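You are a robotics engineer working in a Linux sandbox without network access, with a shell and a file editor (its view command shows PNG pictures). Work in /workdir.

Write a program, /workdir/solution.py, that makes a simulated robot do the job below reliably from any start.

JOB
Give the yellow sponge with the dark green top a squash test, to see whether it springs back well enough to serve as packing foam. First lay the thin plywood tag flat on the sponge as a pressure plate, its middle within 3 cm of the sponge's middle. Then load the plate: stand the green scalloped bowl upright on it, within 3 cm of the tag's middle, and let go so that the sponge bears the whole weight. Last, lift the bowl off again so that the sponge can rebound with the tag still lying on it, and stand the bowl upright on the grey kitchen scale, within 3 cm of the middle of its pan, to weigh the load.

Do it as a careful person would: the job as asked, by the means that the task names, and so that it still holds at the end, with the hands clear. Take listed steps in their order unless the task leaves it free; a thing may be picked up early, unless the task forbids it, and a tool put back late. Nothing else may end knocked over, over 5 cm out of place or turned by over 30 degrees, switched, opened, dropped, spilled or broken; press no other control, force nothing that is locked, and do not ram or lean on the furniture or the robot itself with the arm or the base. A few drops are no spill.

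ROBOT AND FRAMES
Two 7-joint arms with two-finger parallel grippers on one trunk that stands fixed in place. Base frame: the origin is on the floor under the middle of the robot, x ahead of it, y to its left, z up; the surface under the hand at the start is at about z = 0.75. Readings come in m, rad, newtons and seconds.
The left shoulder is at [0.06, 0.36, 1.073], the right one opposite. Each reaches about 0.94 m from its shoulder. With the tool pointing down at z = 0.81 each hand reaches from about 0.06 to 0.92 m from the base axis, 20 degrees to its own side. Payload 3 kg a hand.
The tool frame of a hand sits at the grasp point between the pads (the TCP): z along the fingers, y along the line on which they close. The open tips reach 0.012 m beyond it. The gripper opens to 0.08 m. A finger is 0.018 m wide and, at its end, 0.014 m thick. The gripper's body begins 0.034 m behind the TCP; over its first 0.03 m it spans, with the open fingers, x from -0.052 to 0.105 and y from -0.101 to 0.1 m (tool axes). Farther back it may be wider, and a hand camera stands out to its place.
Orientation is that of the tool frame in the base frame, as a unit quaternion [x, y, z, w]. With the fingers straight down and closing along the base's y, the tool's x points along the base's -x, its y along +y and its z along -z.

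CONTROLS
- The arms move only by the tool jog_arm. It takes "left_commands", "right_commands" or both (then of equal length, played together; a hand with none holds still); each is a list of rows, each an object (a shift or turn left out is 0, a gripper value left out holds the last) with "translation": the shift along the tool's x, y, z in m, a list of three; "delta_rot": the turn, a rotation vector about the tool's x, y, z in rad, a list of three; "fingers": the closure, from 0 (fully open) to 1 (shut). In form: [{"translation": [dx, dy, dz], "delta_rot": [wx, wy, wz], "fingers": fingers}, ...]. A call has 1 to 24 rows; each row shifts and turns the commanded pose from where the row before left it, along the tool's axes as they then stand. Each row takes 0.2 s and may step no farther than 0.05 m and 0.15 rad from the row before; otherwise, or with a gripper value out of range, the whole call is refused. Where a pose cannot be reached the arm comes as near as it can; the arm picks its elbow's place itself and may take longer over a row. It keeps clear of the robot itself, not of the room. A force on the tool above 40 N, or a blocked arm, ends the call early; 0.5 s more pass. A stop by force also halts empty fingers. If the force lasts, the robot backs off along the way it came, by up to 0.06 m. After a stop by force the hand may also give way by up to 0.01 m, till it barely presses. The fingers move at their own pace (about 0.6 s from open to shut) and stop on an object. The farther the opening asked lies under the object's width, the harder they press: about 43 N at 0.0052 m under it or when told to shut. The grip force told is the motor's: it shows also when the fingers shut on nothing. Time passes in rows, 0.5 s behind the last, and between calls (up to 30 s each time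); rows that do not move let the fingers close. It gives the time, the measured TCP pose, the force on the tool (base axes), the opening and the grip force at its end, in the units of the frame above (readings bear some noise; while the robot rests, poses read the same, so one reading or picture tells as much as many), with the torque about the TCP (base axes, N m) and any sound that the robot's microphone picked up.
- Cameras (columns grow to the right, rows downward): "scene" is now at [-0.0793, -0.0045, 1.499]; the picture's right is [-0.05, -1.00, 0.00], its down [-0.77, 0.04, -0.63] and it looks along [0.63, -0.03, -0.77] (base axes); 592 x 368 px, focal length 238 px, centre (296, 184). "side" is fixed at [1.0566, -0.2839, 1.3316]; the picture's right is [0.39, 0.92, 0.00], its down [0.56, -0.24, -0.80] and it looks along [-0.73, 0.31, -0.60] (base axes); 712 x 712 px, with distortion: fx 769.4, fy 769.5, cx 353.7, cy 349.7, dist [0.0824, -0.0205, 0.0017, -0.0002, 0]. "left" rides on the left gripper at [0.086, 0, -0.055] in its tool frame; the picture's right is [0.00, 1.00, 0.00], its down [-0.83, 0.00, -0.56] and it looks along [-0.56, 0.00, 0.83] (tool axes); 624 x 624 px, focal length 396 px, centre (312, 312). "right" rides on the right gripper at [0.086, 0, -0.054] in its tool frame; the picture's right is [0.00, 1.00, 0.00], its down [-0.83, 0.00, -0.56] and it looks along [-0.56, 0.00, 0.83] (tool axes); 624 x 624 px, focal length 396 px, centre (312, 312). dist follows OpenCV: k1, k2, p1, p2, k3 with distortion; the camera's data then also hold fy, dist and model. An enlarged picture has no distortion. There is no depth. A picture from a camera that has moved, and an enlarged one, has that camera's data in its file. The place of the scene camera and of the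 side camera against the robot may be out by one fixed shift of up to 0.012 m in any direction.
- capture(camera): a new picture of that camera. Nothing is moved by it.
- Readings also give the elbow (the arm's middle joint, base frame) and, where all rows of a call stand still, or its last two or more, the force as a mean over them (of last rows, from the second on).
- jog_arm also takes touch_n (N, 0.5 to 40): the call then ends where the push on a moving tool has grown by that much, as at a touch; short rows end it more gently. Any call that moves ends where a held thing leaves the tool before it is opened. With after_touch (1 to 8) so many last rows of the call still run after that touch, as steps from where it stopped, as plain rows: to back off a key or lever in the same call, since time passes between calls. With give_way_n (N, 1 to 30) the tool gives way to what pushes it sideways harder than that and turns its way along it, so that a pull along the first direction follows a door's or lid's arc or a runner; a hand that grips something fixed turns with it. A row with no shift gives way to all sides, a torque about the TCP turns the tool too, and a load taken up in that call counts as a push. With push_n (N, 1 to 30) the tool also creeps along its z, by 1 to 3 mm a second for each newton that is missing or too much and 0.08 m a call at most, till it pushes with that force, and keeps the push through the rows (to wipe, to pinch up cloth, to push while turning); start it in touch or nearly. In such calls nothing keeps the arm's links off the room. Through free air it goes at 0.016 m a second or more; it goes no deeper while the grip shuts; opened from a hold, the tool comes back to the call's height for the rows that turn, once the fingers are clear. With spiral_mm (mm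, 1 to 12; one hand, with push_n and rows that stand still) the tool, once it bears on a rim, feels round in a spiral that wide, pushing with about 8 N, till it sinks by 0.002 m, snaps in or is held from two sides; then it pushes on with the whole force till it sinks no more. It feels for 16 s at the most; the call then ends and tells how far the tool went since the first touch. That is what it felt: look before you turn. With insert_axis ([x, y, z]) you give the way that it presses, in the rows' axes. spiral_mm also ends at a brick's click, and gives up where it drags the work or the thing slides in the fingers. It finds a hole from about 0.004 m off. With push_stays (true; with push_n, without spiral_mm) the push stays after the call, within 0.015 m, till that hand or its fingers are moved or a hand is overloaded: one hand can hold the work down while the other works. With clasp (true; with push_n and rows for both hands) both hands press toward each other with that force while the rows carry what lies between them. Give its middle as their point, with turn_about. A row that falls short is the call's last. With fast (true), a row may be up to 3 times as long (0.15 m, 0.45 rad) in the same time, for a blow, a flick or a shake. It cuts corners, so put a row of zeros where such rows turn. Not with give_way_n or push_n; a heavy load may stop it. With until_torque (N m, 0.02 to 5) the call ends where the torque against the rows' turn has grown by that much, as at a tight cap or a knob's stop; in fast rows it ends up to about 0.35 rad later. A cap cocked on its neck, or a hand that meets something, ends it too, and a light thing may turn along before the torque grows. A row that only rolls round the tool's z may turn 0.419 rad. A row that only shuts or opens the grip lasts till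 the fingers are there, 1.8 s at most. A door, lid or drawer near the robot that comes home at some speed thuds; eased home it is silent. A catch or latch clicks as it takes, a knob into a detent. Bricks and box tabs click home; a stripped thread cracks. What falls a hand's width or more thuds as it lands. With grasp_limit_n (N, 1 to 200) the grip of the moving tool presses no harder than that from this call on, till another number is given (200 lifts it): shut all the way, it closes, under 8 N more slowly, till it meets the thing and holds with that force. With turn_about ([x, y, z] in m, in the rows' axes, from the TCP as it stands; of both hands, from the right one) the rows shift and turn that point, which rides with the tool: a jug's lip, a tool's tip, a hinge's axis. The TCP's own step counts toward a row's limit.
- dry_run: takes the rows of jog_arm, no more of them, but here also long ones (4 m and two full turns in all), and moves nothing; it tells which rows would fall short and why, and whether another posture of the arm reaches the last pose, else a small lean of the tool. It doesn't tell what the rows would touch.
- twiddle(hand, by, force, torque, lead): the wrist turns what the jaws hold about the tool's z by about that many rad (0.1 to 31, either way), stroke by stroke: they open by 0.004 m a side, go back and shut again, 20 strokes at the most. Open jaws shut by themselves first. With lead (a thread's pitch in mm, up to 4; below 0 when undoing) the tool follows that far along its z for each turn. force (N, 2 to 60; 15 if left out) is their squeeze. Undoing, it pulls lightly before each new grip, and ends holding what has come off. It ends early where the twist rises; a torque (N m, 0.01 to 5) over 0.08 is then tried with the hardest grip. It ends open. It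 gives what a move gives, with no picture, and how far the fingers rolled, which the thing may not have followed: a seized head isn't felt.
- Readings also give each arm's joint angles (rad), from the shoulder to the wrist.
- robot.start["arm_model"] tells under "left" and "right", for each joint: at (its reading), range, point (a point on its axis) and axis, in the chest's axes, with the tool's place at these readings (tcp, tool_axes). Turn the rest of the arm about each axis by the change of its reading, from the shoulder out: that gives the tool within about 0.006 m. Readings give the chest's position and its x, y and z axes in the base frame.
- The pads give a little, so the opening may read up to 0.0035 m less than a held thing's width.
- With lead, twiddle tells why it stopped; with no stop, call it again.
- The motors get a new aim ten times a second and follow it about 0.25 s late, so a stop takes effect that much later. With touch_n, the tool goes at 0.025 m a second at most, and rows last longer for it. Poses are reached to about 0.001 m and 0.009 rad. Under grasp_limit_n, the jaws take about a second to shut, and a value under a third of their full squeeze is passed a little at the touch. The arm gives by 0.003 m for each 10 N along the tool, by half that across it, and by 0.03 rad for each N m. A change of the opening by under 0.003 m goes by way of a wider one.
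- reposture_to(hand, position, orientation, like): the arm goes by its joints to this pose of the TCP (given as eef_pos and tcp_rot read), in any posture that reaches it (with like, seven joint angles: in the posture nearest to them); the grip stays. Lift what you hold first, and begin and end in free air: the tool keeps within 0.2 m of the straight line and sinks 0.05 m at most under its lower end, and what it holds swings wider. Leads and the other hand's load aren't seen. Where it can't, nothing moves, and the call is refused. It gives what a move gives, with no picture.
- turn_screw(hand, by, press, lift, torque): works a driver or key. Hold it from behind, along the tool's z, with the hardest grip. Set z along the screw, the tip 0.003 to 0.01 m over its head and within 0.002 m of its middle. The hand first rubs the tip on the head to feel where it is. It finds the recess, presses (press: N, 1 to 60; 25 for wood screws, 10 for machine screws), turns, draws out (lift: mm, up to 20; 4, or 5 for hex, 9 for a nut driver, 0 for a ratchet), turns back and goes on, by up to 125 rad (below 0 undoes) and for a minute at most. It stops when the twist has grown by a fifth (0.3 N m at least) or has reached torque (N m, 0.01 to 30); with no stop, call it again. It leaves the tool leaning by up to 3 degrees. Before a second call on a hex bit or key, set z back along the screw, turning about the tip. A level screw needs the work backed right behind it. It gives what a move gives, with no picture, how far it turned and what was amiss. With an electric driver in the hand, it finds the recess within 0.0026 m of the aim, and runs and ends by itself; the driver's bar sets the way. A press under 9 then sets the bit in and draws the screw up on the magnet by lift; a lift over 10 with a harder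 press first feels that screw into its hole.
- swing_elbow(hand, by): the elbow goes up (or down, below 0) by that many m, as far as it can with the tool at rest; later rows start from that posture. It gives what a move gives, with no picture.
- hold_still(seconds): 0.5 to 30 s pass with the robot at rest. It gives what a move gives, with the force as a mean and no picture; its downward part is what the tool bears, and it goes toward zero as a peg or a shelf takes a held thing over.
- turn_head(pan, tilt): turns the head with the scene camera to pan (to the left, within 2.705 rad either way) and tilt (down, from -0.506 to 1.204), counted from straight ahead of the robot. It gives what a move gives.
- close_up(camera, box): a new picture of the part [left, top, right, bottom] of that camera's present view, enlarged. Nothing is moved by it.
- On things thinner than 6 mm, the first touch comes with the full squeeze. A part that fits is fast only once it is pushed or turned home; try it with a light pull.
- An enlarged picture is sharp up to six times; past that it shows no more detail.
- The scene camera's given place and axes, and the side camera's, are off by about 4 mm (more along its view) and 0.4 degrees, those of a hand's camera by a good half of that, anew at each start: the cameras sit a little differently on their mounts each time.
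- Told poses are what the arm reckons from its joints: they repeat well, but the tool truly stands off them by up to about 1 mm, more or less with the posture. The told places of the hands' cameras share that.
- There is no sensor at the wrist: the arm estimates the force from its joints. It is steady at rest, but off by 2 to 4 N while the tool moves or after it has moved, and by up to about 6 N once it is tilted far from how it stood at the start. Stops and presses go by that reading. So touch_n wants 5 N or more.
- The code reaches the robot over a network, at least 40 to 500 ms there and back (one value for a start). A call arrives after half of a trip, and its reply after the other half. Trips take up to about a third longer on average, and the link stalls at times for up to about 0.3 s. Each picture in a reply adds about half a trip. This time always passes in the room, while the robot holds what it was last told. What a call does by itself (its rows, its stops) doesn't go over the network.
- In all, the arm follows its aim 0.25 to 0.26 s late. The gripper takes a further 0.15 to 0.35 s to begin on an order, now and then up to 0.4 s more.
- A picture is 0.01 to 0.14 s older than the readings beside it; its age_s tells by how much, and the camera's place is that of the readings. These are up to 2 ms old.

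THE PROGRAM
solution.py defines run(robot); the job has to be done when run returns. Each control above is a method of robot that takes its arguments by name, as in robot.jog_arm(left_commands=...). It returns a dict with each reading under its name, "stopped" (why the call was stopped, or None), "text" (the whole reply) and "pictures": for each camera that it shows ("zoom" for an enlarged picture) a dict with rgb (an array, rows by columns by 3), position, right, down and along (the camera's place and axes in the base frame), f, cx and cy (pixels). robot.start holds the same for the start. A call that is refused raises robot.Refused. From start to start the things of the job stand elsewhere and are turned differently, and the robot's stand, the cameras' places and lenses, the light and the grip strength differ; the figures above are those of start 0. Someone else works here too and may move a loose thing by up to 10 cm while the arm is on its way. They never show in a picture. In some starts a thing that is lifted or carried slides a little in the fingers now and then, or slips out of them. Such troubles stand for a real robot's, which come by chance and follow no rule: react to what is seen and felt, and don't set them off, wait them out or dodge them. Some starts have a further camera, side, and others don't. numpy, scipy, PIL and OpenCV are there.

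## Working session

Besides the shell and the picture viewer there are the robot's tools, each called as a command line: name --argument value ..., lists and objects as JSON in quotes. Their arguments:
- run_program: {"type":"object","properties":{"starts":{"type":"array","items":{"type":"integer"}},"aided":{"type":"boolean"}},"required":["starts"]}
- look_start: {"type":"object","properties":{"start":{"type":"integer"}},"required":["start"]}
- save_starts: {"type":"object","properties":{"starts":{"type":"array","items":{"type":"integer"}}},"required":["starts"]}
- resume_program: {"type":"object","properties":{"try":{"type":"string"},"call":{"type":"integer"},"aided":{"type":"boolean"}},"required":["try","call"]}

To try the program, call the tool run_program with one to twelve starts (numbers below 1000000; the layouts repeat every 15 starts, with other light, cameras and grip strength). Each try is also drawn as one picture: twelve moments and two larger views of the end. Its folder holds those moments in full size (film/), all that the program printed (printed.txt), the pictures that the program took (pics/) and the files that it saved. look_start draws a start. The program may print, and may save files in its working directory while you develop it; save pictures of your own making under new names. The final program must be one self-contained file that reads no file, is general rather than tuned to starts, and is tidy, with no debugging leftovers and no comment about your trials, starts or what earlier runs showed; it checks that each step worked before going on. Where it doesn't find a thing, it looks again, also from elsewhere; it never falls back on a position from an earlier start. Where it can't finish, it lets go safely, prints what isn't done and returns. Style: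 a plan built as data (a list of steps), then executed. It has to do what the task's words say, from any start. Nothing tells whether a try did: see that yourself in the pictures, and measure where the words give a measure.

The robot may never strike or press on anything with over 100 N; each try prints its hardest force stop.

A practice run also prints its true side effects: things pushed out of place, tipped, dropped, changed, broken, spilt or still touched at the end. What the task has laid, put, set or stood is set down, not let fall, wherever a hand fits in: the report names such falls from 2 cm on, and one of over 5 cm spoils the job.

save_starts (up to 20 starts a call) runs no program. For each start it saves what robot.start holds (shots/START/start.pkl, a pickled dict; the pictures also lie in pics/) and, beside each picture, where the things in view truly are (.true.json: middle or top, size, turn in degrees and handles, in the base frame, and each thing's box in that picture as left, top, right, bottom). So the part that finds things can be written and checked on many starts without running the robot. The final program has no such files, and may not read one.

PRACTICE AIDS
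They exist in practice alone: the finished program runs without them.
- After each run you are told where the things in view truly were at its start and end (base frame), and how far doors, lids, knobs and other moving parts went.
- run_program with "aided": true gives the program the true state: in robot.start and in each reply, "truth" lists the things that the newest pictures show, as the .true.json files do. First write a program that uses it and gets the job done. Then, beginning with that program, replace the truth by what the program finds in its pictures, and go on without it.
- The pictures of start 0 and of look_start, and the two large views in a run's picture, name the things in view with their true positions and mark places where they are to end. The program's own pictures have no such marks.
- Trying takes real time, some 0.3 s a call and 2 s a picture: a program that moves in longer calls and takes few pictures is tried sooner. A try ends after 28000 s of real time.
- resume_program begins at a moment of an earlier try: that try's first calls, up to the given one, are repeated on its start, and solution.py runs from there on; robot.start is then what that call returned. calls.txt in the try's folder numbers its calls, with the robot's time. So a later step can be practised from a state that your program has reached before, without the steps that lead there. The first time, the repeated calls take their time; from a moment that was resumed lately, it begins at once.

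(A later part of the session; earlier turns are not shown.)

run_program --starts '[0,1,3]' --aided true

```text
start 0: the program crashed; ended at 23 s after 17 calls; force stops 0; side effects: ply tag is still touched; picture: runs/008_start0/film.png
truly, at the start (base frame, m): plywood gift tag middle [0.337, 0.135, 0.751], turned 90.0 degrees; sponge middle [0.413, -0.09, 0.766]; green scalloped bowl middle [0.571, 0.037, 0.775], turned 13.0 degrees; kitchen scale pan top [0.618, -0.15, 0.768], turned -90.0 degrees; glue remover spray trigger middle [0.344, -0.33, 0.93], turned to -0.0 degrees (shut 0.0, open 20.0); glue remover spray middle [0.37, -0.315, 0.862], turned 30.0 degrees; toggles drawer middle [0.389, -0.449, 0.884], slid to 0.0 (shut 0.0, open 0.11); pink bead strand middle [0.573, 0.332, 0.759]; beaded wire bangle middle [0.43, 0.24, 0.753], turned 90.0 degrees; kitchen scale tare button middle [0.514, -0.205, 0.769], slid to -0.0 (shut 0.0, open 0.002); measuring jug middle [0.65, -0.39, 0.822], turned -70.0 degrees; ash gem box middle [0.661, 0.41, 0.769], turned 91.0 degrees; kitchen scale middle [0.6, -0.15, 0.759], turned -90.0 degrees; gold heart bead middle [0.755, 0.012, 0.756], turned -100.0 degrees; heart print bead middle [0.812, 0.074, 0.756], turned 60.0 degrees; heart print bead middle [0.807, 0.064, 0.756], turned 120.0 degrees
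truly, at the end (base frame, m): plywood gift tag middle [0.336, 0.136, 0.806], turned 89.0 degrees; sponge middle [0.413, -0.09, 0.766]; green scalloped bowl middle [0.571, 0.037, 0.775], turned 13.0 degrees; kitchen scale pan top [0.618, -0.15, 0.768], turned -90.0 degrees; beaded wire bangle middle [0.43, 0.24, 0.753], turned 90.0 degrees; toggles drawer middle [0.389, -0.449, 0.884], slid to 0.0 (shut 0.0, open 0.11); glue remover spray trigger middle [0.344, -0.33, 0.93], turned to -0.0 degrees (shut 0.0, open 20.0); steel hoops drawer middle [0.389, -0.556, 0.884], slid to 0.0 (shut 0.0, open 0.11); jewellery box lid middle [0.405, 0.41, 0.806], turned to -0.0 degrees (shut 0.0, open 100.0); walnut jewellery box middle [0.405, 0.41, 0.775], turned 90.0 degrees; pink bead strand middle [0.573, 0.332, 0.759]; glue remover spray middle [0.37, -0.315, 0.862], turned 30.0 degrees; star charms drawer middle [0.389, -0.664, 0.884], slid to 0.0 (shut 0.0, open 0.11); findings chest middle [0.385, -0.61, 0.837], turned 90.0 degrees; repairs drawer middle [0.389, -0.449, 0.772], slid to 0.0 (shut 0.0, open 0.11); measuring jug middle [0.65, -0.39, 0.822], turned -70.0 degrees
truly, parts that move: glue remover spray trigger turns from 0 (shut) to 20 (open) degrees: -0 at the start, -0 to -0 on the way, -0 at the end; toggles drawer slides from 0 (shut) to 110 (open) mm: 0 at the start, 0 to 0 on the way, 0 at the end; kitchen scale tare button slides from 0 (shut) to 2 (open) mm: -0 at the start, -0 to -0 on the way, -0 at the end; jewellery box lid turns from 0 (shut) to 100 (open) degrees: -0 at the start, -0 to -0 on the way, -0 at the end; repairs drawer slides from 0 (shut) to 110 (open) mm: 0 at the start, 0 to 0 on the way, 0 at the end; steel hoops drawer slides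 from 0 (shut) to 110 (open) mm: 0 at the start, 0 to 0 on the way, 0 at the end; star charms drawer slides from 0 (shut) to 110 (open) mm: 0 at the start, 0 to 0 on the way, 0 at the end
Traceback (most recent call last):
  File "solution.py", line 5, in run
    core.run(P)
    ~~~~~~~~^^^
  File "/workdir/core.py", line 939, in run
    if attempt(job, step.action, *step.things) and step.check(job, *step.things):
       ~~~~~~~^^^^^^^^^^^^^^^^^^^^^^^^^^^^^^^^
  File "/workdir/core.py", line 927, in attempt
    action(job, *things)
    ~~~~~~^^^^^^^^^^^^^^
  File "/workdir/core.py", line 854, in transfer
    self.carry_to(move.hold.aim(spot, yaw).raised(height))
    ~~~~~~~~~~~~~^^^^^^^^^^^^^^^^^^^^^^^^^^^^^^^^^^^^^^^^^
  File "/workdir/core.py", line 807, in carry_to
    self.carry(goal.at_height(max(height, goal.at[2])), *[goal] * (height > goal.at[2] + 0.005))
                                                         ~~~~~~~^~~~~~~~~~~~~~~~~~~~~~~~~~~~~~~
TypeError: can't multiply sequence by non-int of type 'numpy.bool'

start 1: the program ran to its end; ended at 70 s after 89 calls; force stops 0; side effects: none; picture: runs/008_start1/film.png
truly, at the start (base frame, m): plywood gift tag middle [0.525, 0.193, 0.751], turned 90.0 degrees; sponge middle [0.425, 0.135, 0.766]; green scalloped bowl middle [0.639, 0.225, 0.775], turned -177.0 degrees; kitchen scale pan top [0.568, -0.1, 0.768], turned -90.0 degrees; pink bead strand middle [0.523, 0.382, 0.759]; kitchen scale middle [0.55, -0.1, 0.759], turned -90.0 degrees; green bead strand middle [0.696, -0.132, 0.758]; green bead strand middle [0.707, -0.149, 0.756]; peach bead strand middle [0.706, -0.052, 0.759]; peach bead strand middle [0.708, -0.041, 0.757]; measuring jug middle [0.6, -0.34, 0.822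], turned -70.0 degrees; peach bead strand middle [0.713, -0.035, 0.757]; ash gem box middle [0.611, 0.46, 0.769], turned 91.0 degrees; peach bead strand middle [0.722, -0.03, 0.757]; jewellery box lid middle [0.355, 0.46, 0.806], turned to -0.0 degrees (shut 0.0, open 100.0); kitchen scale tare button middle [0.464, -0.155, 0.769], slid to -0.0 (shut 0.0, open 0.002)
truly, at the end (base frame, m): plywood gift tag middle [0.525, 0.193, 0.751], turned 90.0 degrees; sponge middle [0.425, 0.135, 0.766]; green scalloped bowl middle [0.639, 0.225, 0.775], turned -177.0 degrees; kitchen scale pan top [0.568, -0.1, 0.768], turned -90.0 degrees; toggles drawer middle [0.339, -0.399, 0.884], slid to 0.0 (shut 0.0, open 0.11); steel hoops drawer middle [0.339, -0.506, 0.884], slid to 0.0 (shut 0.0, open 0.11); glue remover spray trigger middle [0.294, -0.28, 0.93], turned to -0.0 degrees (shut 0.0, open 20.0); star charms drawer middle [0.339, -0.614, 0.884], slid to 0.0 (shut 0.0, open 0.11); wood beads drawer middle [0.339, -0.399, 0.828], slid to 0.0 (shut 0.0, open 0.11); brass wire drawer middle [0.339, -0.506, 0.828], slid to 0.0 (shut 0.0, open 0.11); jewellery box lid middle [0.355, 0.46, 0.806], turned to -0.0 degrees (shut 0.0, open 100.0); findings chest middle [0.335, -0.56, 0.837], turned 90.0 degrees; measuring jug middle [0.6, -0.34, 0.822], turned -70.0 degrees; waxed cord drawer middle [0.339, -0.614, 0.828], slid to 0.0 (shut 0.0, open 0.11); glue remover spray middle [0.32, -0.265, 0.862], turned 30.0 degrees; walnut jewellery box middle [0.355, 0.46, 0.775], turned 90.0 degrees
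truly, parts that move: jewellery box lid turns from 0 (shut) to 100 (open) degrees: -0 at the start, -0 to -0 on the way, -0 at the end; kitchen scale tare button slides from 0 (shut) to 2 (open) mm: -0 at the start, -0 to -0 on the way, -0 at the end; tweezer arm turns from 0 (shut) to 8 (open) degrees: -0 at the start, -0 to -0 on the way, -0 at the end; glue remover spray trigger turns from 0 (shut) to 20 (open) degrees: -0 at the start, -0 to -0 on the way, -0 at the end; toggles drawer slides from 0 (shut) to 110 (open) mm: 0 at the start, 0 to 0 on the way, 0 at the end; steel hoops drawer slides from 0 (shut) to 110 (open) mm: 0 at the start, 0 to 0 on the way, 0 at the end; star charms drawer slides from 0 (shut) to 110 (open) mm: 0 at the start, 0 to 0 on the way, 0 at the end; wood beads drawer slides from 0 (shut) to 110 (open) mm: 0 at the start, 0 to 0 on the way, 0 at the end
t=14 setback: the tag leans or is hemmed in
t=17 setback: the tag leans or is hemmed in
t=20 setback: the tag leans or is hemmed in
t=24 setback: the tag leans or is hemmed in
t=27 setback: the tag leans or is hemmed in
t=30 setback: the tag leans or is hemmed in
t=34 setback: the tag leans or is hemmed in
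t=37 setback: the tag leans or is hemmed in
t=40 setback: the tag leans or is hemmed in
t=44 setback: the tag leans or is hemmed in
t=47 setback: the tag leans or is hemmed in
t=51 setback: the tag leans or is hemmed in
t=54 setback: the tag leans or is hemmed in
t=58 setback: the tag leans or is hemmed in
t=61 setback: the tag leans or is hemmed in
t=64 setback: the tag leans or is hemmed in
t=70 not done: lay the tag on the sponge; stand the bowl on the tag; let the sponge bear the bowl; stand the bowl on the scale; see that the tag still lies on the sponge

start 3: the program crashed; ended at 26 s after 17 calls; force stops 0; side effects: ply tag is still touched; picture: runs/008_start3/film.png
truly, at the start (base frame, m): plywood gift tag middle [0.406, 0.053, 0.751], turned 90.0 degrees; sponge middle [0.345, -0.185, 0.766]; green scalloped bowl middle [0.584, 0.102, 0.775], turned -45.0 degrees; kitchen scale pan top [0.618, -0.15, 0.768], turned -90.0 degrees; glue remover spray trigger middle [0.344, -0.33, 0.93], turned to -0.0 degrees (shut 0.0, open 20.0); toggles drawer middle [0.389, -0.449, 0.884], slid to 0.0 (shut 0.0, open 0.11); measuring jug middle [0.65, -0.39, 0.822], turned -70.0 degrees; gold heart bead middle [0.755, 0.012, 0.756], turned -100.0 degrees; glue remover spray middle [0.37, -0.315, 0.862], turned 30.0 degrees; pink bead strand middle [0.573, 0.332, 0.759]; heart print bead middle [0.812, 0.074, 0.756], turned 60.0 degrees; heart print bead middle [0.807, 0.064, 0.756], turned 120.0 degrees; heart print bead middle [0.806, 0.058, 0.756], turned 170.0 degrees; gold heart bead middle [0.756, 0.0, 0.756], turned -70.0 degrees; gold heart bead middle [0.77, 0.011, 0.756], turned -110.0 degrees; rose pearl strand middle [0.814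, 0.247, 0.759]
truly, at the end (base frame, m): plywood gift tag middle [0.404, 0.052, 0.806], turned 91.0 degrees; sponge middle [0.345, -0.185, 0.766]; green scalloped bowl middle [0.584, 0.102, 0.775], turned -45.0 degrees; kitchen scale pan top [0.618, -0.15, 0.768], turned -90.0 degrees; beaded wire bangle middle [0.43, 0.24, 0.753], turned 90.0 degrees; toggles drawer middle [0.389, -0.449, 0.884], slid to 0.0 (shut 0.0, open 0.11); glue remover spray trigger middle [0.344, -0.33, 0.93], turned to -0.0 degrees (shut 0.0, open 20.0); steel hoops drawer middle [0.389, -0.556, 0.884], slid to 0.0 (shut 0.0, open 0.11); kitchen scale tare button middle [0.514, -0.205, 0.769], slid to -0.0 (shut 0.0, open 0.002); kitchen scale middle [0.6, -0.15, 0.759], turned -90.0 degrees; wood beads drawer middle [0.389, -0.449, 0.828], slid to 0.0 (shut 0.0, open 0.11); pink bead strand middle [0.573, 0.332, 0.759]; brass wire drawer middle [0.389, -0.556, 0.828], slid to 0.0 (shut 0.0, open 0.11); glue remover spray middle [0.37, -0.315, 0.862], turned 30.0 degrees; star charms drawer middle [0.389, -0.664, 0.884], slid to 0.0 (shut 0.0, open 0.11); jewellery box lid middle [0.405, 0.41, 0.806], turned to -0.0 degrees (shut 0.0, open 100.0)
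truly, parts that move: glue remover spray trigger turns from 0 (shut) to 20 (open) degrees: -0 at the start, -0 to -0 on the way, -0 at the end; toggles drawer slides from 0 (shut) to 110 (open) mm: 0 at the start, 0 to 0 on the way, 0 at the end; wood beads drawer slides from 0 (shut) to 110 (open) mm: 0 at the start, 0 to 0 on the way, 0 at the end; steel hoops drawer slides from 0 (shut) to 110 (open) mm: 0 at the start, 0 to 0 on the way, 0 at the end; jewellery box lid turns from 0 (shut) to 100 (open) degrees: -0 at the start, -0 to -0 on the way, -0 at the end; kitchen scale tare button slides from 0 (shut) to 2 (open) mm: -0 at the start, -0 to -0 on the way, -0 at the end; repairs drawer slides from 0 (shut) to 110 (open) mm: 0 at the start, 0 to 0 on the way, 0 at the end; brass wire drawer slides from 0 (shut) to 110 (open) mm: 0 at the start, 0 to 0 on the way, 0 at the end
Traceback (most recent call last):
  File "solution.py", line 5, in run
    core.run(P)
    ~~~~~~~~^^^
  File "/workdir/core.py", line 939, in run
    if attempt(job, step.action, *step.things) and step.check(job, *step.things):
       ~~~~~~~^^^^^^^^^^^^^^^^^^^^^^^^^^^^^^^^
  File "/workdir/core.py", line 927, in attempt
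    action(job, *things)
    ~~~~~~^^^^^^^^^^^^^^
  File "/workdir/core.py", line 854, in transfer
    self.carry_to(move.hold.aim(spot, yaw).raised(height))
    ~~~~~~~~~~~~~^^^^^^^^^^^^^^^^^^^^^^^^^^^^^^^^^^^^^^^^^
  File "/workdir/core.py", line 807, in carry_to
    self.carry(goal.at_height(max(height, goal.at[2])), *[goal] * (height > goal.at[2] + 0.005))
                                                         ~~~~~~~^~~~~~~~~~~~~~~~~~~~~~~~~~~~~~~
TypeError: can't multiply sequence by non-int of type 'numpy.bool'
```

```bash
cd /workdir && cat build.sh && cat src/a_head.py src/b_vision.py
```

```text
#!/bin/sh
cd /workdir; cat src/*.py > core.py
"""Squash test of a sponge: tag on the sponge, bowl on the tag, then bowl on the scale.

Things are found in pictures by colour and then fitted by their outlines. The head camera
gives the overview, the hand camera the exact places. The plan at the end of this file is
a list of steps, each with a check of its result.
"""
from collections import Counter
from dataclasses import dataclass, replace
from itertools import product
from typing import Callable

import cv2
import numpy as np
from scipy.spatial.transform import Rotation

TABLE = 0.75
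WORK_AREA = ((0.16, 0.92), (-0.50, 0.56))
CELL = 0.004
UP = np.array([0.0, 0.0, 1.0])


# ---------------------------------------------------------------- shapes of the things

def slab(length, width, corner, bottom, top):
    """Edge points of a plate with rounded corners."""
    angles = np.radians([quarter * 90 + part for quarter in range(4) for part in (1, 30, 60, 89)])
    rays = np.stack([np.cos(angles), np.sin(angles)], 1)
    ring = np.sign(rays) * (np.array([length, width]) / 2 - corner) + corner * rays
    return np.vstack([np.c_[ring, np.full(len(ring), z)] for z in (bottom, top)])


def turned(profile):
    """Surface points of a round body, given as pairs of radius and height."""
    angles = np.linspace(0, 2 * np.pi, 36, endpoint=False)
    return np.array([[r * np.cos(a), r * np.sin(a), z] for r, z in profile for a in angles])


@dataclass(frozen=True, eq=False)
class Model:
    """A thing's shape. Its origin is the middle of its underside, and x runs along its length.

    `face` is the part that is looked for in the picture layer `layer`, or by its edges alone.
    """
    name: str
    body: np.ndarray
    face: np.ndarray
    layer: str | None
    hidden_by: tuple = ()
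    slack: float = 0.002
    round: bool = False
    may_lean: bool = False

    @property
    def height(self):
        return self.face[:, 2].max()


TAG = Model("tag", slab(0.085, 0.048, 0, 0, 0.003), slab(0.085, 0.048, 0, 0.0005, 0.003),
            "wood", hidden_by=("glaze",), may_lean=True)
SPONGE = Model("sponge", slab(0.093, 0.064, 0.007, 0, 0.032), slab(0.093, 0.064, 0.007, 0.025, 0.032),
               "scourer", hidden_by=("wood", "glaze"))
BOWL = Model("bowl", turned([(0.015, 0), (0.036, 0.014), (0.045, 0.03), (0.049, 0.05)]),
             turned([(0.0447, 0.0495)]), "hollow", slack=0.004, round=True, may_lean=True)
SCALE = Model("scale", slab(0.22, 0.17, 0.018, 0, 0.018), slab(0.218, 0.168, 0.018, 0.016, 0.018),
              None, hidden_by=("glaze", "scourer"), slack=0.004)
DISPLAY = Model("display", *[slab(0.024, 0.060, 0, 0.0179, 0.018)] * 2, "display")
DISPLAY_TO_MIDDLE = 0.086
MIDDLE_TO_PAN = 0.018


@dataclass(frozen=True, eq=False)
class Pose:
    """A frame in the base frame."""
    at: np.ndarray
    axes: np.ndarray

    @staticmethod
    def level(x, y, z, yaw=0.0):
        return Pose(np.array([x, y, z], float), Rotation.from_euler("z", yaw).as_matrix())

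    @property
    def yaw(self):
        return np.arctan2(self.axes[1, 0], self.axes[0, 0])

    @property
    def tilt(self):
        return np.arccos(np.clip(self.axes[2, 2], -1, 1))

    def place(self, points):
        return self.at + np.asarray(points) @ self.axes.T

    def nudged(self, change):
        return Pose(self.at + change[:3], Rotation.from_rotvec(change[3:]).as_matrix() @ self.axes)


def apart(a, b):
    """Level distance between two points."""
    return float(np.hypot(a[0] - b[0], a[1] - b[1]))


def ramp(value, low, high):
    return np.clip((value - low) / (high - low), 0, 1)


def without_specks(layer):
    filled = cv2.morphologyEx(layer, cv2.MORPH_CLOSE, np.ones((3, 3), np.uint8))
    return cv2.morphologyEx(filled, cv2.MORPH_OPEN, np.ones((5, 5), np.uint8))


GRID = np.stack(np.meshgrid(*(np.arange(*span, CELL) for span in WORK_AREA), indexing="ij"), -1)


def grid_at(height):
    return np.dstack([GRID, np.full(GRID.shape[:2], height)])


# ---------------------------------------------------------------- pictures

@dataclass
class Match:
    """A fitted pose, the share of its outline in view, and the share of that on an edge.

    `hold` is small where the edges found all run one way and so leave the pose open.
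    """
    pose: Pose
    in_view: float = 0.0
    support: float = 0.0
    hold: float = 0.0

    @property
    def good(self):
        return (self.in_view >= 0.22 and self.hold >= 0.05
                and self.support >= (0.7 if self.pose.tilt < 0.3 else 0.85))

    @property
    def merit(self):
        return self.support + 0.4 * self.in_view - 0.2 * self.pose.tilt


class View:
    """A picture, split into layers that tell how much each pixel looks like each material."""

    def __init__(self, picture):
        self.eye = np.array(picture["position"])
        self.axes = np.array([picture[key] for key in ("right", "down", "along")])
        self.focal = picture["f"]
        self.centre = np.array([picture["cx"], picture["cy"]])
        colour = cv2.GaussianBlur(picture["rgb"].astype(np.float32), (0, 0), 0.9)
        red, green, blue = cv2.split(self.against_table(colour))
        greenness, yellowness, light = green - red, green - blue, (red + green + blue) / 3
        glare = ramp(np.minimum(colour[..., 0], colour[..., 1]), 240, 248)
        wood = (ramp(yellowness - greenness, 0.04, 0.13) * ramp(yellowness, 0.62, 0.5)
                * np.maximum(ramp(greenness, 0.03, -0.01), glare) * ramp(light, -0.75, -0.5))
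        glaze = np.maximum(ramp(greenness, 0.04, 0.10) * ramp(light, -0.05, -0.25), ramp(light, -1.3, -1.7))
        scourer = ramp(greenness, 0.2, 0.35) * ramp(yellowness, 0.23, 0.32)
        self.layers = {
            "wood": without_specks(wood),
            "scourer": scourer,
            "glaze": without_specks(glaze * ramp(yellowness, 0.35, 0.27)),
            "hollow": without_specks(np.maximum(ramp(greenness, 0.16, 0.3), ramp(light, -1.1, -1.5))
                                     * ramp(yellowness - 0.5 * greenness, 0.11, 0.06)),
            "display": (ramp(greenness + yellowness, 0.05, 0.12) * ramp(greenness, 0.0, 0.04)
                        * ramp(light, -1.1, -0.7)),
            "colour": colour,
            "light": light,
            "tint": np.hypot(greenness, yellowness) * (1 - glare),
            "seen": np.ones_like(light),
        }

    @staticmethod
    def against_table(colour):
        """Logarithms of the colours, with the highlights spread out and the pale table as zero."""
        value = np.minimum(colour, 252.5) / 255
        value = np.minimum(value, 0.8) + 0.2 * np.arctanh(ramp(value, 0.8, 1.0))
        logs = np.log(value + 0.015)
        some = logs[::6, ::6].reshape(-1, 3)
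        some = some[some.mean(1) >= np.percentile(some.mean(1), 35)]
        plain = (np.ptp(some, axis=1) < 0.3) & (some.max(1) < 0.05)
        pale = some[plain] if plain.sum() > 50 else some
        white = np.median(pale - pale.mean(1, keepdims=True), 0) + np.percentile(pale.mean(1), 70)
        return (logs - white).astype(np.float32)

    def pixels(self, points):
        local = (points - self.eye) @ self.axes.T
        return self.centre + self.focal * local[..., :2] / np.maximum(local[..., 2:], 1e-3)

    def read(self, layer, pixels):
        layer = self.layers[layer] if isinstance(layer, str) else layer
        return cv2.remap(layer, pixels.astype(np.float32), None, cv2.INTER_LINEAR)

    def hide(self, points, margin):
        """Marks what lies behind the body with these corner points as not seen."""
        hull = cv2.convexHull(np.clip(self.pixels(points), -5000, 5000).astype(np.int32))
        cv2.fillConvexPoly(self.layers["seen"], hull, 0)
        cv2.polylines(self.layers["seen"], [hull], True, 0, 2 * margin)

    def hide_fingers(self, tool, gap):
        for side in (-1, 1):
            corners = [(x, side * (gap / 2 + y), z) for x in (-0.012, 0.010)
                       for y, z in ((-0.001, 0.012), (0.016, 0.012), (-0.001, -0.02),
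                                    (0.003, -0.04), (0.05, -0.035))]
            self.hide(tool.place(corners), 5)

    def covered(self, model, pixels):
        """How far something else keeps these pixels from showing the thing."""
        return np.max([1 - self.read("seen", pixels)]
                      + [self.read(layer, pixels) for layer in model.hidden_by], 0)

    def scan(self, model, base, count=3):
        """The likeliest level poses at this height: its colour inside the outline, none around."""
        pixels = self.pixels(grid_at(base + model.height))
        own = self.read(model.layer, pixels) * self.read("seen", pixels)
        other = np.clip(1 - own - self.covered(model, pixels), 0, 1)
        half = int(np.abs(model.face).max() * 1.3 / CELL) + 5
        turns = [0.0] if model.round else np.radians(np.arange(0, 180, 15))
        scores = []
        for yaw in turns:
            corners = Pose.level(0, 0, 0, yaw).place(model.face)[:, 1::-1] / CELL + half
            inside = np.zeros((2 * half + 1,) * 2, np.float32)
            cv2.fillConvexPoly(inside, cv2.convexHull((corners * 16).astype(np.int32)), 1, shift=4)
            ring = cv2.dilate(inside, np.ones((7, 7), np.uint8)) - inside
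            scores.append(cv2.filter2D(own, -1, inside / inside.sum() - ring / ring.sum())
                          - cv2.filter2D(other, -1, 0.5 * inside / inside.sum()))
        best, turn = np.max(scores, 0), np.argmax(scores, 0)
        poses = []
        for _ in range(count):
            cell = np.unravel_index(best.argmax(), best.shape)
            if best[cell] < 0.05:
                break
            poses.append(Pose.level(*GRID[cell], base, turns[turn[cell]]))
            best[np.linalg.norm(GRID - GRID[cell], axis=2) < 0.04] = 0
        return poses

    def outline(self, model, pose, count=80):
        """Evenly spread points of the model's outline, and their outward normals in the picture."""
        order = cv2.convexHull(self.pixels(pose.place(model.face)).astype(np.float32),
                               returnPoints=False)[:, 0]
        loop = model.face[np.r_[order, order[0]]]
        way = np.r_[0, np.cumsum(np.linalg.norm(np.diff(loop, axis=0), axis=1))]
        stops = (np.arange(count) + 0.5) / count * way[-1]
        side = np.searchsorted(way, stops) - 1
        along = np.diff(self.pixels(pose.place(loop)), axis=0)[side]
        normals = along[:, ::-1] * [1, -1] / (np.linalg.norm(along, axis=1, keepdims=True) + 1e-9)
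        return np.stack([np.interp(stops, way, part) for part in loop.T], 1), normals

    def edges(self, model, pixels, normals, reach, step):
        """For each outline point: the offset of its edge, whether it has one, whether it shows."""
        half = round(reach / step)
        offsets = np.arange(-half - 5, half + 6) * step
        lines = pixels[:, None] + normals[:, None] * offsets[:, None]
        colours, seen = self.read("colour", lines), self.read("seen", lines) > 0.99
        covered = self.covered(model, lines) > 0.5
        contrast = np.linalg.norm(colours[:, 6:-4] - colours[:, 4:-6], axis=2)
        if model.layer:
            own = self.read(model.layer, lines)
            border = np.maximum(own[:, :-10], own[:, 2:-8]) - np.minimum(own[:, 8:-2], own[:, 10:])
            strength = ramp(border, 0.1, 0.6) * contrast / (contrast + 8)
        else:
            gradual = np.linalg.norm(colours[:, 10:] - colours[:, :-10], axis=2) / 5
            strength = ramp(contrast - gradual, 2, 14) * np.linspace(1, 0.45, contrast.shape[1])
        strength *= seen[:, :-10] & seen[:, 10:] & ~covered[:, 9:-1]
        offsets = offsets[5:-5]
        peak = np.argmax(strength * (1 - 0.3 * np.abs(offsets) / reach), 1)
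        near = (contrast ** 2 + 1e-3) * (np.abs(offsets - offsets[peak, None]) < 2.5 * step)
        found = strength[np.arange(len(peak)), peak] > 0.25
        return near @ offsets / near.sum(1), found, seen[:, half] & ~covered[:, half + 9]

    def fit(self, model, pose, reach=0.014):
        """Draws the model's outline onto the edges in the picture, from a pose within reach."""
        if (pose.at - self.eye) @ self.axes[2] < 0.05:
            return Match(pose)
        scale = self.focal / np.linalg.norm(pose.at - self.eye)
        step, slack = max(0.8, 0.0004 * scale), max(1.5, model.slack * scale)
        moves = np.diag([1, 1, 1, 25, 25, 25])[[0, 1, 2, 5] + [3, 4] * model.may_lean] * 1e-3
        for span in np.geomspace(reach * scale, 2 * slack, 5).tolist() + [2 * slack]:
            points, normals = self.outline(model, pose)
            pixels = self.pixels(pose.place(points))
            offsets, found, shows = self.edges(model, pixels, normals, span, step)
            slopes = np.stack([((self.pixels(pose.nudged(move).place(points)) - pixels) * normals).sum(1)
                               for move in moves], 1)
            change = np.zeros(len(moves))
            for width in (span, span / 2, span / 4, span / 4):
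                weighted = slopes.T * found / (1 + ((offsets - slopes @ change) / width) ** 2) ** 2
                change = np.linalg.solve(weighted @ slopes + 0.2 * (scale / 1000) ** 2 * np.eye(len(moves)),
                                         weighted @ offsets)
            pose = pose.nudged(change @ moves)
        on_edge = found & (np.abs(offsets - slopes @ change) < slack)
        shows |= on_edge
        hold = np.linalg.eigvalsh(normals[on_edge].T @ normals[on_edge] / len(normals))[0]
        return Match(pose, shows.mean(), on_edge.sum() / max(shows.sum(), 1), hold)

    def settle(self, model, pose, base):
        """The level pose at this height that looks the same as the fitted one, but for its size."""
        ray = pose.place([0, 0, model.height]) - self.eye
        x, y, _ = self.eye + ray * (base + model.height - self.eye[2]) / ray[2]
        return Pose.level(x, y, base, pose.yaw)

    def starts(self, model, base):
        if model is not SCALE:
            return self.scan(model, base)
        poses = []
        for display in self.scan(DISPLAY, base, 4):
            display = self.settle(DISPLAY, self.fit(DISPLAY, display, reach=0.006).pose, base)
            for yaw in display.yaw + np.radians([-5, 0, 5, 175, 180, 185]):
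                facing = Pose.level(*display.at, yaw)
                poses.append(replace(facing, at=facing.place([DISPLAY_TO_MIDDLE, 0, 0])))
        return poses

    def find(self, model, bases, guess=None, anywhere=True):
        """Good fits at about these heights, the best first. A clear fit at the guess is enough."""
        def fits(starts):
            play = 0.08 * (self.eye[2] - TABLE)
            return [match for match in (self.fit(model, start) for start in starts)
                    if match.good and min(bases) - play < match.pose.at[2] < max(bases) + play]

        matches = fits([guess] if guess else [])
        if anywhere and not any(match.support > 0.85 for match in matches):
            matches += fits(start for base in bases for start in self.starts(model, base))
        return sorted(matches, key=lambda match: -match.merit)
```

```bash
cd /workdir && cat src/c_room.py src/d_arm.py
```

```text
# ---------------------------------------------------------------- room for the hand

TALL = 0.26
LEVELS = np.arange(0, 0.11, 0.004)


def disc(size):
    return cv2.getStructuringElement(cv2.MORPH_ELLIPSE, (size, size))


def clutter_heights(view, places):
    """For each cell of the table, how high something other than the job's things may stand there.

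    One picture tells no heights, so all that is bulky counts as tall, and all that is thin as flat.
    """
    light, tint = view.layers["light"], view.layers["tint"]
    sharp = np.abs(light - cv2.GaussianBlur(light, (0, 0), 1.5)) > 0.035
    beside_edge = cv2.dilate(sharp.astype(np.uint8), disc(15)) > 0
    busy = (sharp | (tint > 0.2) | (beside_edge & (light < -0.42))).astype(np.uint8)
    busy = cv2.morphologyEx(busy, cv2.MORPH_CLOSE, disc(5))
    bare = cv2.morphologyEx(1 - busy, cv2.MORPH_OPEN, disc(11)).astype(np.float32)
    for model, pose in places.items():
        hull = cv2.convexHull(view.pixels(pose.place(model.body)).astype(np.int32))
        cv2.fillConvexPoly(bare, hull, 1)
        cv2.polylines(bare, [hull], True, 1, 15)
    taken = (view.read(bare, view.pixels(grid_at(TABLE))) < 0.5).astype(np.uint8)
    pale = view.read("light", view.pixels(grid_at(TABLE))) > -0.3
    front_edge = np.argmax((pale & (taken == 0)).mean(1) > 0.3)
    taken[:front_edge + 3] = 0
    bulky = cv2.dilate(cv2.morphologyEx(taken, cv2.MORPH_OPEN, disc(9)), disc(3))
    return np.maximum(bulky * TALL, cv2.morphologyEx(taken, cv2.MORPH_OPEN, disc(3)) * 0.01)


def cells_of(points):
    cells = np.round((points[:, :2] - GRID[0, 0]) / CELL).astype(np.int32)
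    return np.clip(cells, 0, np.array(GRID.shape[:2], np.int32) - 1)


class Room:
    """The free space over the table, between the clutter and the given things."""

    def __init__(self, clutter, places):
        heights = clutter.astype(np.float32)
        for model, pose in places.items():
            body = pose.place(model.body)
            patch = np.zeros_like(heights)
            cv2.fillConvexPoly(patch, cv2.convexHull(cells_of(body)[:, ::-1].copy()),
                               body[:, 2].max() - TABLE)
            heights = np.maximum(heights, patch)
        self.low_things = cv2.dilate(heights * (heights < TALL / 2), disc(7))
        self.distances = np.ones((len(LEVELS), *heights.shape), np.float32)
        for index, level in enumerate(LEVELS):
            taken = (heights > max(level - 0.002, 0.005)).astype(np.uint8)
            outside, inside = (cv2.distanceTransform(part, cv2.DIST_L2, 3) for part in (1 - taken, taken))
            self.distances[index] = np.minimum((outside - inside - 0.5) * CELL, 1.0)

    def around(self, points):
        """How far the points are, sideways, from anything that reaches up to their height."""
        level = np.clip((points[:, 2] - TABLE) // LEVELS[1], 0, len(LEVELS) - 1).astype(int)
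        return float(self.distances[(level, *cells_of(points).T)].min())

    def from_tall(self, points):
        return float(self.distances[(-1, *cells_of(points).T)].min())

    def top_under(self, points):
        return TABLE + float(self.low_things[tuple(cells_of(points).T)].max())


def hand_points(gap):
    """Points on the outside of the hand, in its tool frame."""
    def sheet(xs, ys, z):
        return [(x, y, z) for x in np.linspace(*xs) for y in np.linspace(*ys)]

    points = (sheet((-0.03, 0.03, 4), (-0.101, 0.101, 13), -0.036)
              + sheet((-0.052, 0.105, 10), (-0.026, 0.026, 4), -0.034)
              + sheet((-0.055, 0.055, 5), (-0.055, 0.055, 5), -0.10))
    for side in (-1, 1):
        for z, thickness in ((0.012, 0.014), (-0.005, 0.018), (-0.02, 0.026)):
            points += sheet((-0.009, 0.009, 2), (side * gap / 2, side * (gap / 2 + thickness), 2), z)
    return np.array(points)


# ---------------------------------------------------------------- the arms

class Setback(Exception):
    """Something didn't go as meant; the step can be tried again."""


POINTING_DOWN = np.diag([-1.0, 1.0, -1.0])
TIP = 0.012
OPEN = 0.08


@dataclass(frozen=True, eq=False)
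class Aim:
    """A pose of the tool: its heading, and its roll and pitch away from pointing straight down."""
    at: np.ndarray
    yaw: float
    roll: float = 0.0
    pitch: float = 0.0

    @property
    def angles(self):
        return np.array([self.yaw, self.roll, self.pitch])

    @property
    def pose(self):
        return Pose(self.at, Rotation.from_euler("ZXY", self.angles * [1, -1, 1]).as_matrix() @ POINTING_DOWN)

    def raised(self, by):
        return replace(self, at=self.at + by * UP)

    def at_height(self, z):
        return self.raised(z - self.at[2])

    def backed(self, by):
        return replace(self, at=self.at - by * self.pose.axes[:, 2])

    def way_to(self, goal, step, turn):
        """Evenly spaced aims up to the goal."""
        shift, swing = goal.at - self.at, goal.angles - self.angles
        count = max(1, int(np.ceil(max(np.linalg.norm(shift) / step, np.linalg.norm(swing) / turn))))
        return [Aim(self.at + shift * share, *(self.angles + swing * share))
                for share in np.arange(1, count + 1) / count]


class Arm:
    """One arm. `readings` is shared by both arms and always holds the newest ones."""
    YAW_RANGE = 2.5

    def __init__(self, robot, readings, side):
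        self.robot, self.readings, self.side = robot, readings, side
        self.sign = 1 if side == "left" else -1
        self.shoulder = np.array([0.06, 0.36 * self.sign])
        self.rest = Aim(np.array([0.46, 0.44 * self.sign, TABLE + 0.38]), 0.0)

    @property
    def gap(self):
        return self.readings[self.side + "_finger_gap"]

    @property
    def aim(self):
        at = np.array(self.readings[self.side + "_eef_pos"])
        axes = Rotation.from_quat(self.readings[self.side + "_tcp_rot"]).as_matrix()
        yaw, roll, pitch = Rotation.from_matrix(axes @ POINTING_DOWN).as_euler("ZXY")
        easy = self.easy_yaw(at)
        return Aim(at, easy + (yaw - easy + np.pi) % (2 * np.pi) - np.pi, -roll, pitch)

    def easy_yaw(self, at):
        """The heading at which the wrist is in the middle of its range."""
        x, y = at[:2] - self.shoulder
        return np.arctan2(y, x) - self.sign * np.pi / 4

    def yaws(self, at, start, step):
        """The headings start + n * step that the wrist allows at this place."""
        easy = self.easy_yaw(at)
        first, last = ((easy + way * self.YAW_RANGE - start) / step for way in (-1, 1))
        return start + step * np.arange(np.ceil(first), np.floor(last) + 1)

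    def strain(self, aim):
        """Grows as the wrist is twisted and the arm stretched."""
        stretch = apart(aim.backed(0.21).at, self.shoulder)
        return (aim.yaw - self.easy_yaw(aim.at)) ** 2 / 4 + 40 * max(0.0, stretch - 0.72)

    def rows(self, aims, step, turn):
        way = [self.aim]
        for aim in aims:
            way += way[-1].way_to(aim, step, turn)
        poses = [aim.pose for aim in way]
        return [{"translation": ((after.at - before.at) @ before.axes).tolist(),
                 "delta_rot": Rotation.from_matrix(before.axes.T @ after.axes).as_rotvec().tolist()}
                for before, after in zip(poses, poses[1:])]

    def jog(self, rows, **options):
        """Plays the rows; returns why they were stopped, or None."""
        for first in range(0, len(rows), 24):
            self.readings.update(self.robot.jog_arm(**{self.side + "_commands": rows[first:first + 24]},
                                                    **options))
            if self.readings["stopped"]:
                return self.readings["stopped"]
        return None

    def move(self, *aims, step=0.04, gap=None):
        """Goes through the aims in free air and makes sure of arriving."""
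        rows = self.rows(aims, step, 0.14)
        if gap is not None:
            rows[-1 if len(rows) < 4 else -4]["fingers"] = 1 - gap / OPEN
        stopped = self.jog(rows)
        if not stopped and np.linalg.norm(self.aim.at - aims[-1].at) > 0.004:
            stopped = self.jog(self.rows(aims[-1:], step, 0.14))
        if stopped or np.linalg.norm(self.aim.at - aims[-1].at) > 0.008:
            raise Setback(stopped or "the hand fell short of its aim")

    def feel(self, aim, step):
        """Goes slowly toward the aim; returns whether something was touched on the way."""
        return bool(self.jog(self.rows([aim], step, 0.05), touch_n=5))

    def set_gap(self, gap, **options):
        self.jog([{"fingers": 1 - gap / OPEN}], **options)

    def reaches(self, *aims):
        reply = self.robot.dry_run(**{self.side + "_commands": self.rows(aims, 0.5, 1.5)})
        return "every row is in reach" in reply["text"]

    def park(self):
        here = self.aim
        if np.linalg.norm(here.at - self.rest.at) > 0.01:
            self.move(here.at_height(max(here.at[2], TRANSIT + 0.03)), self.rest)
```

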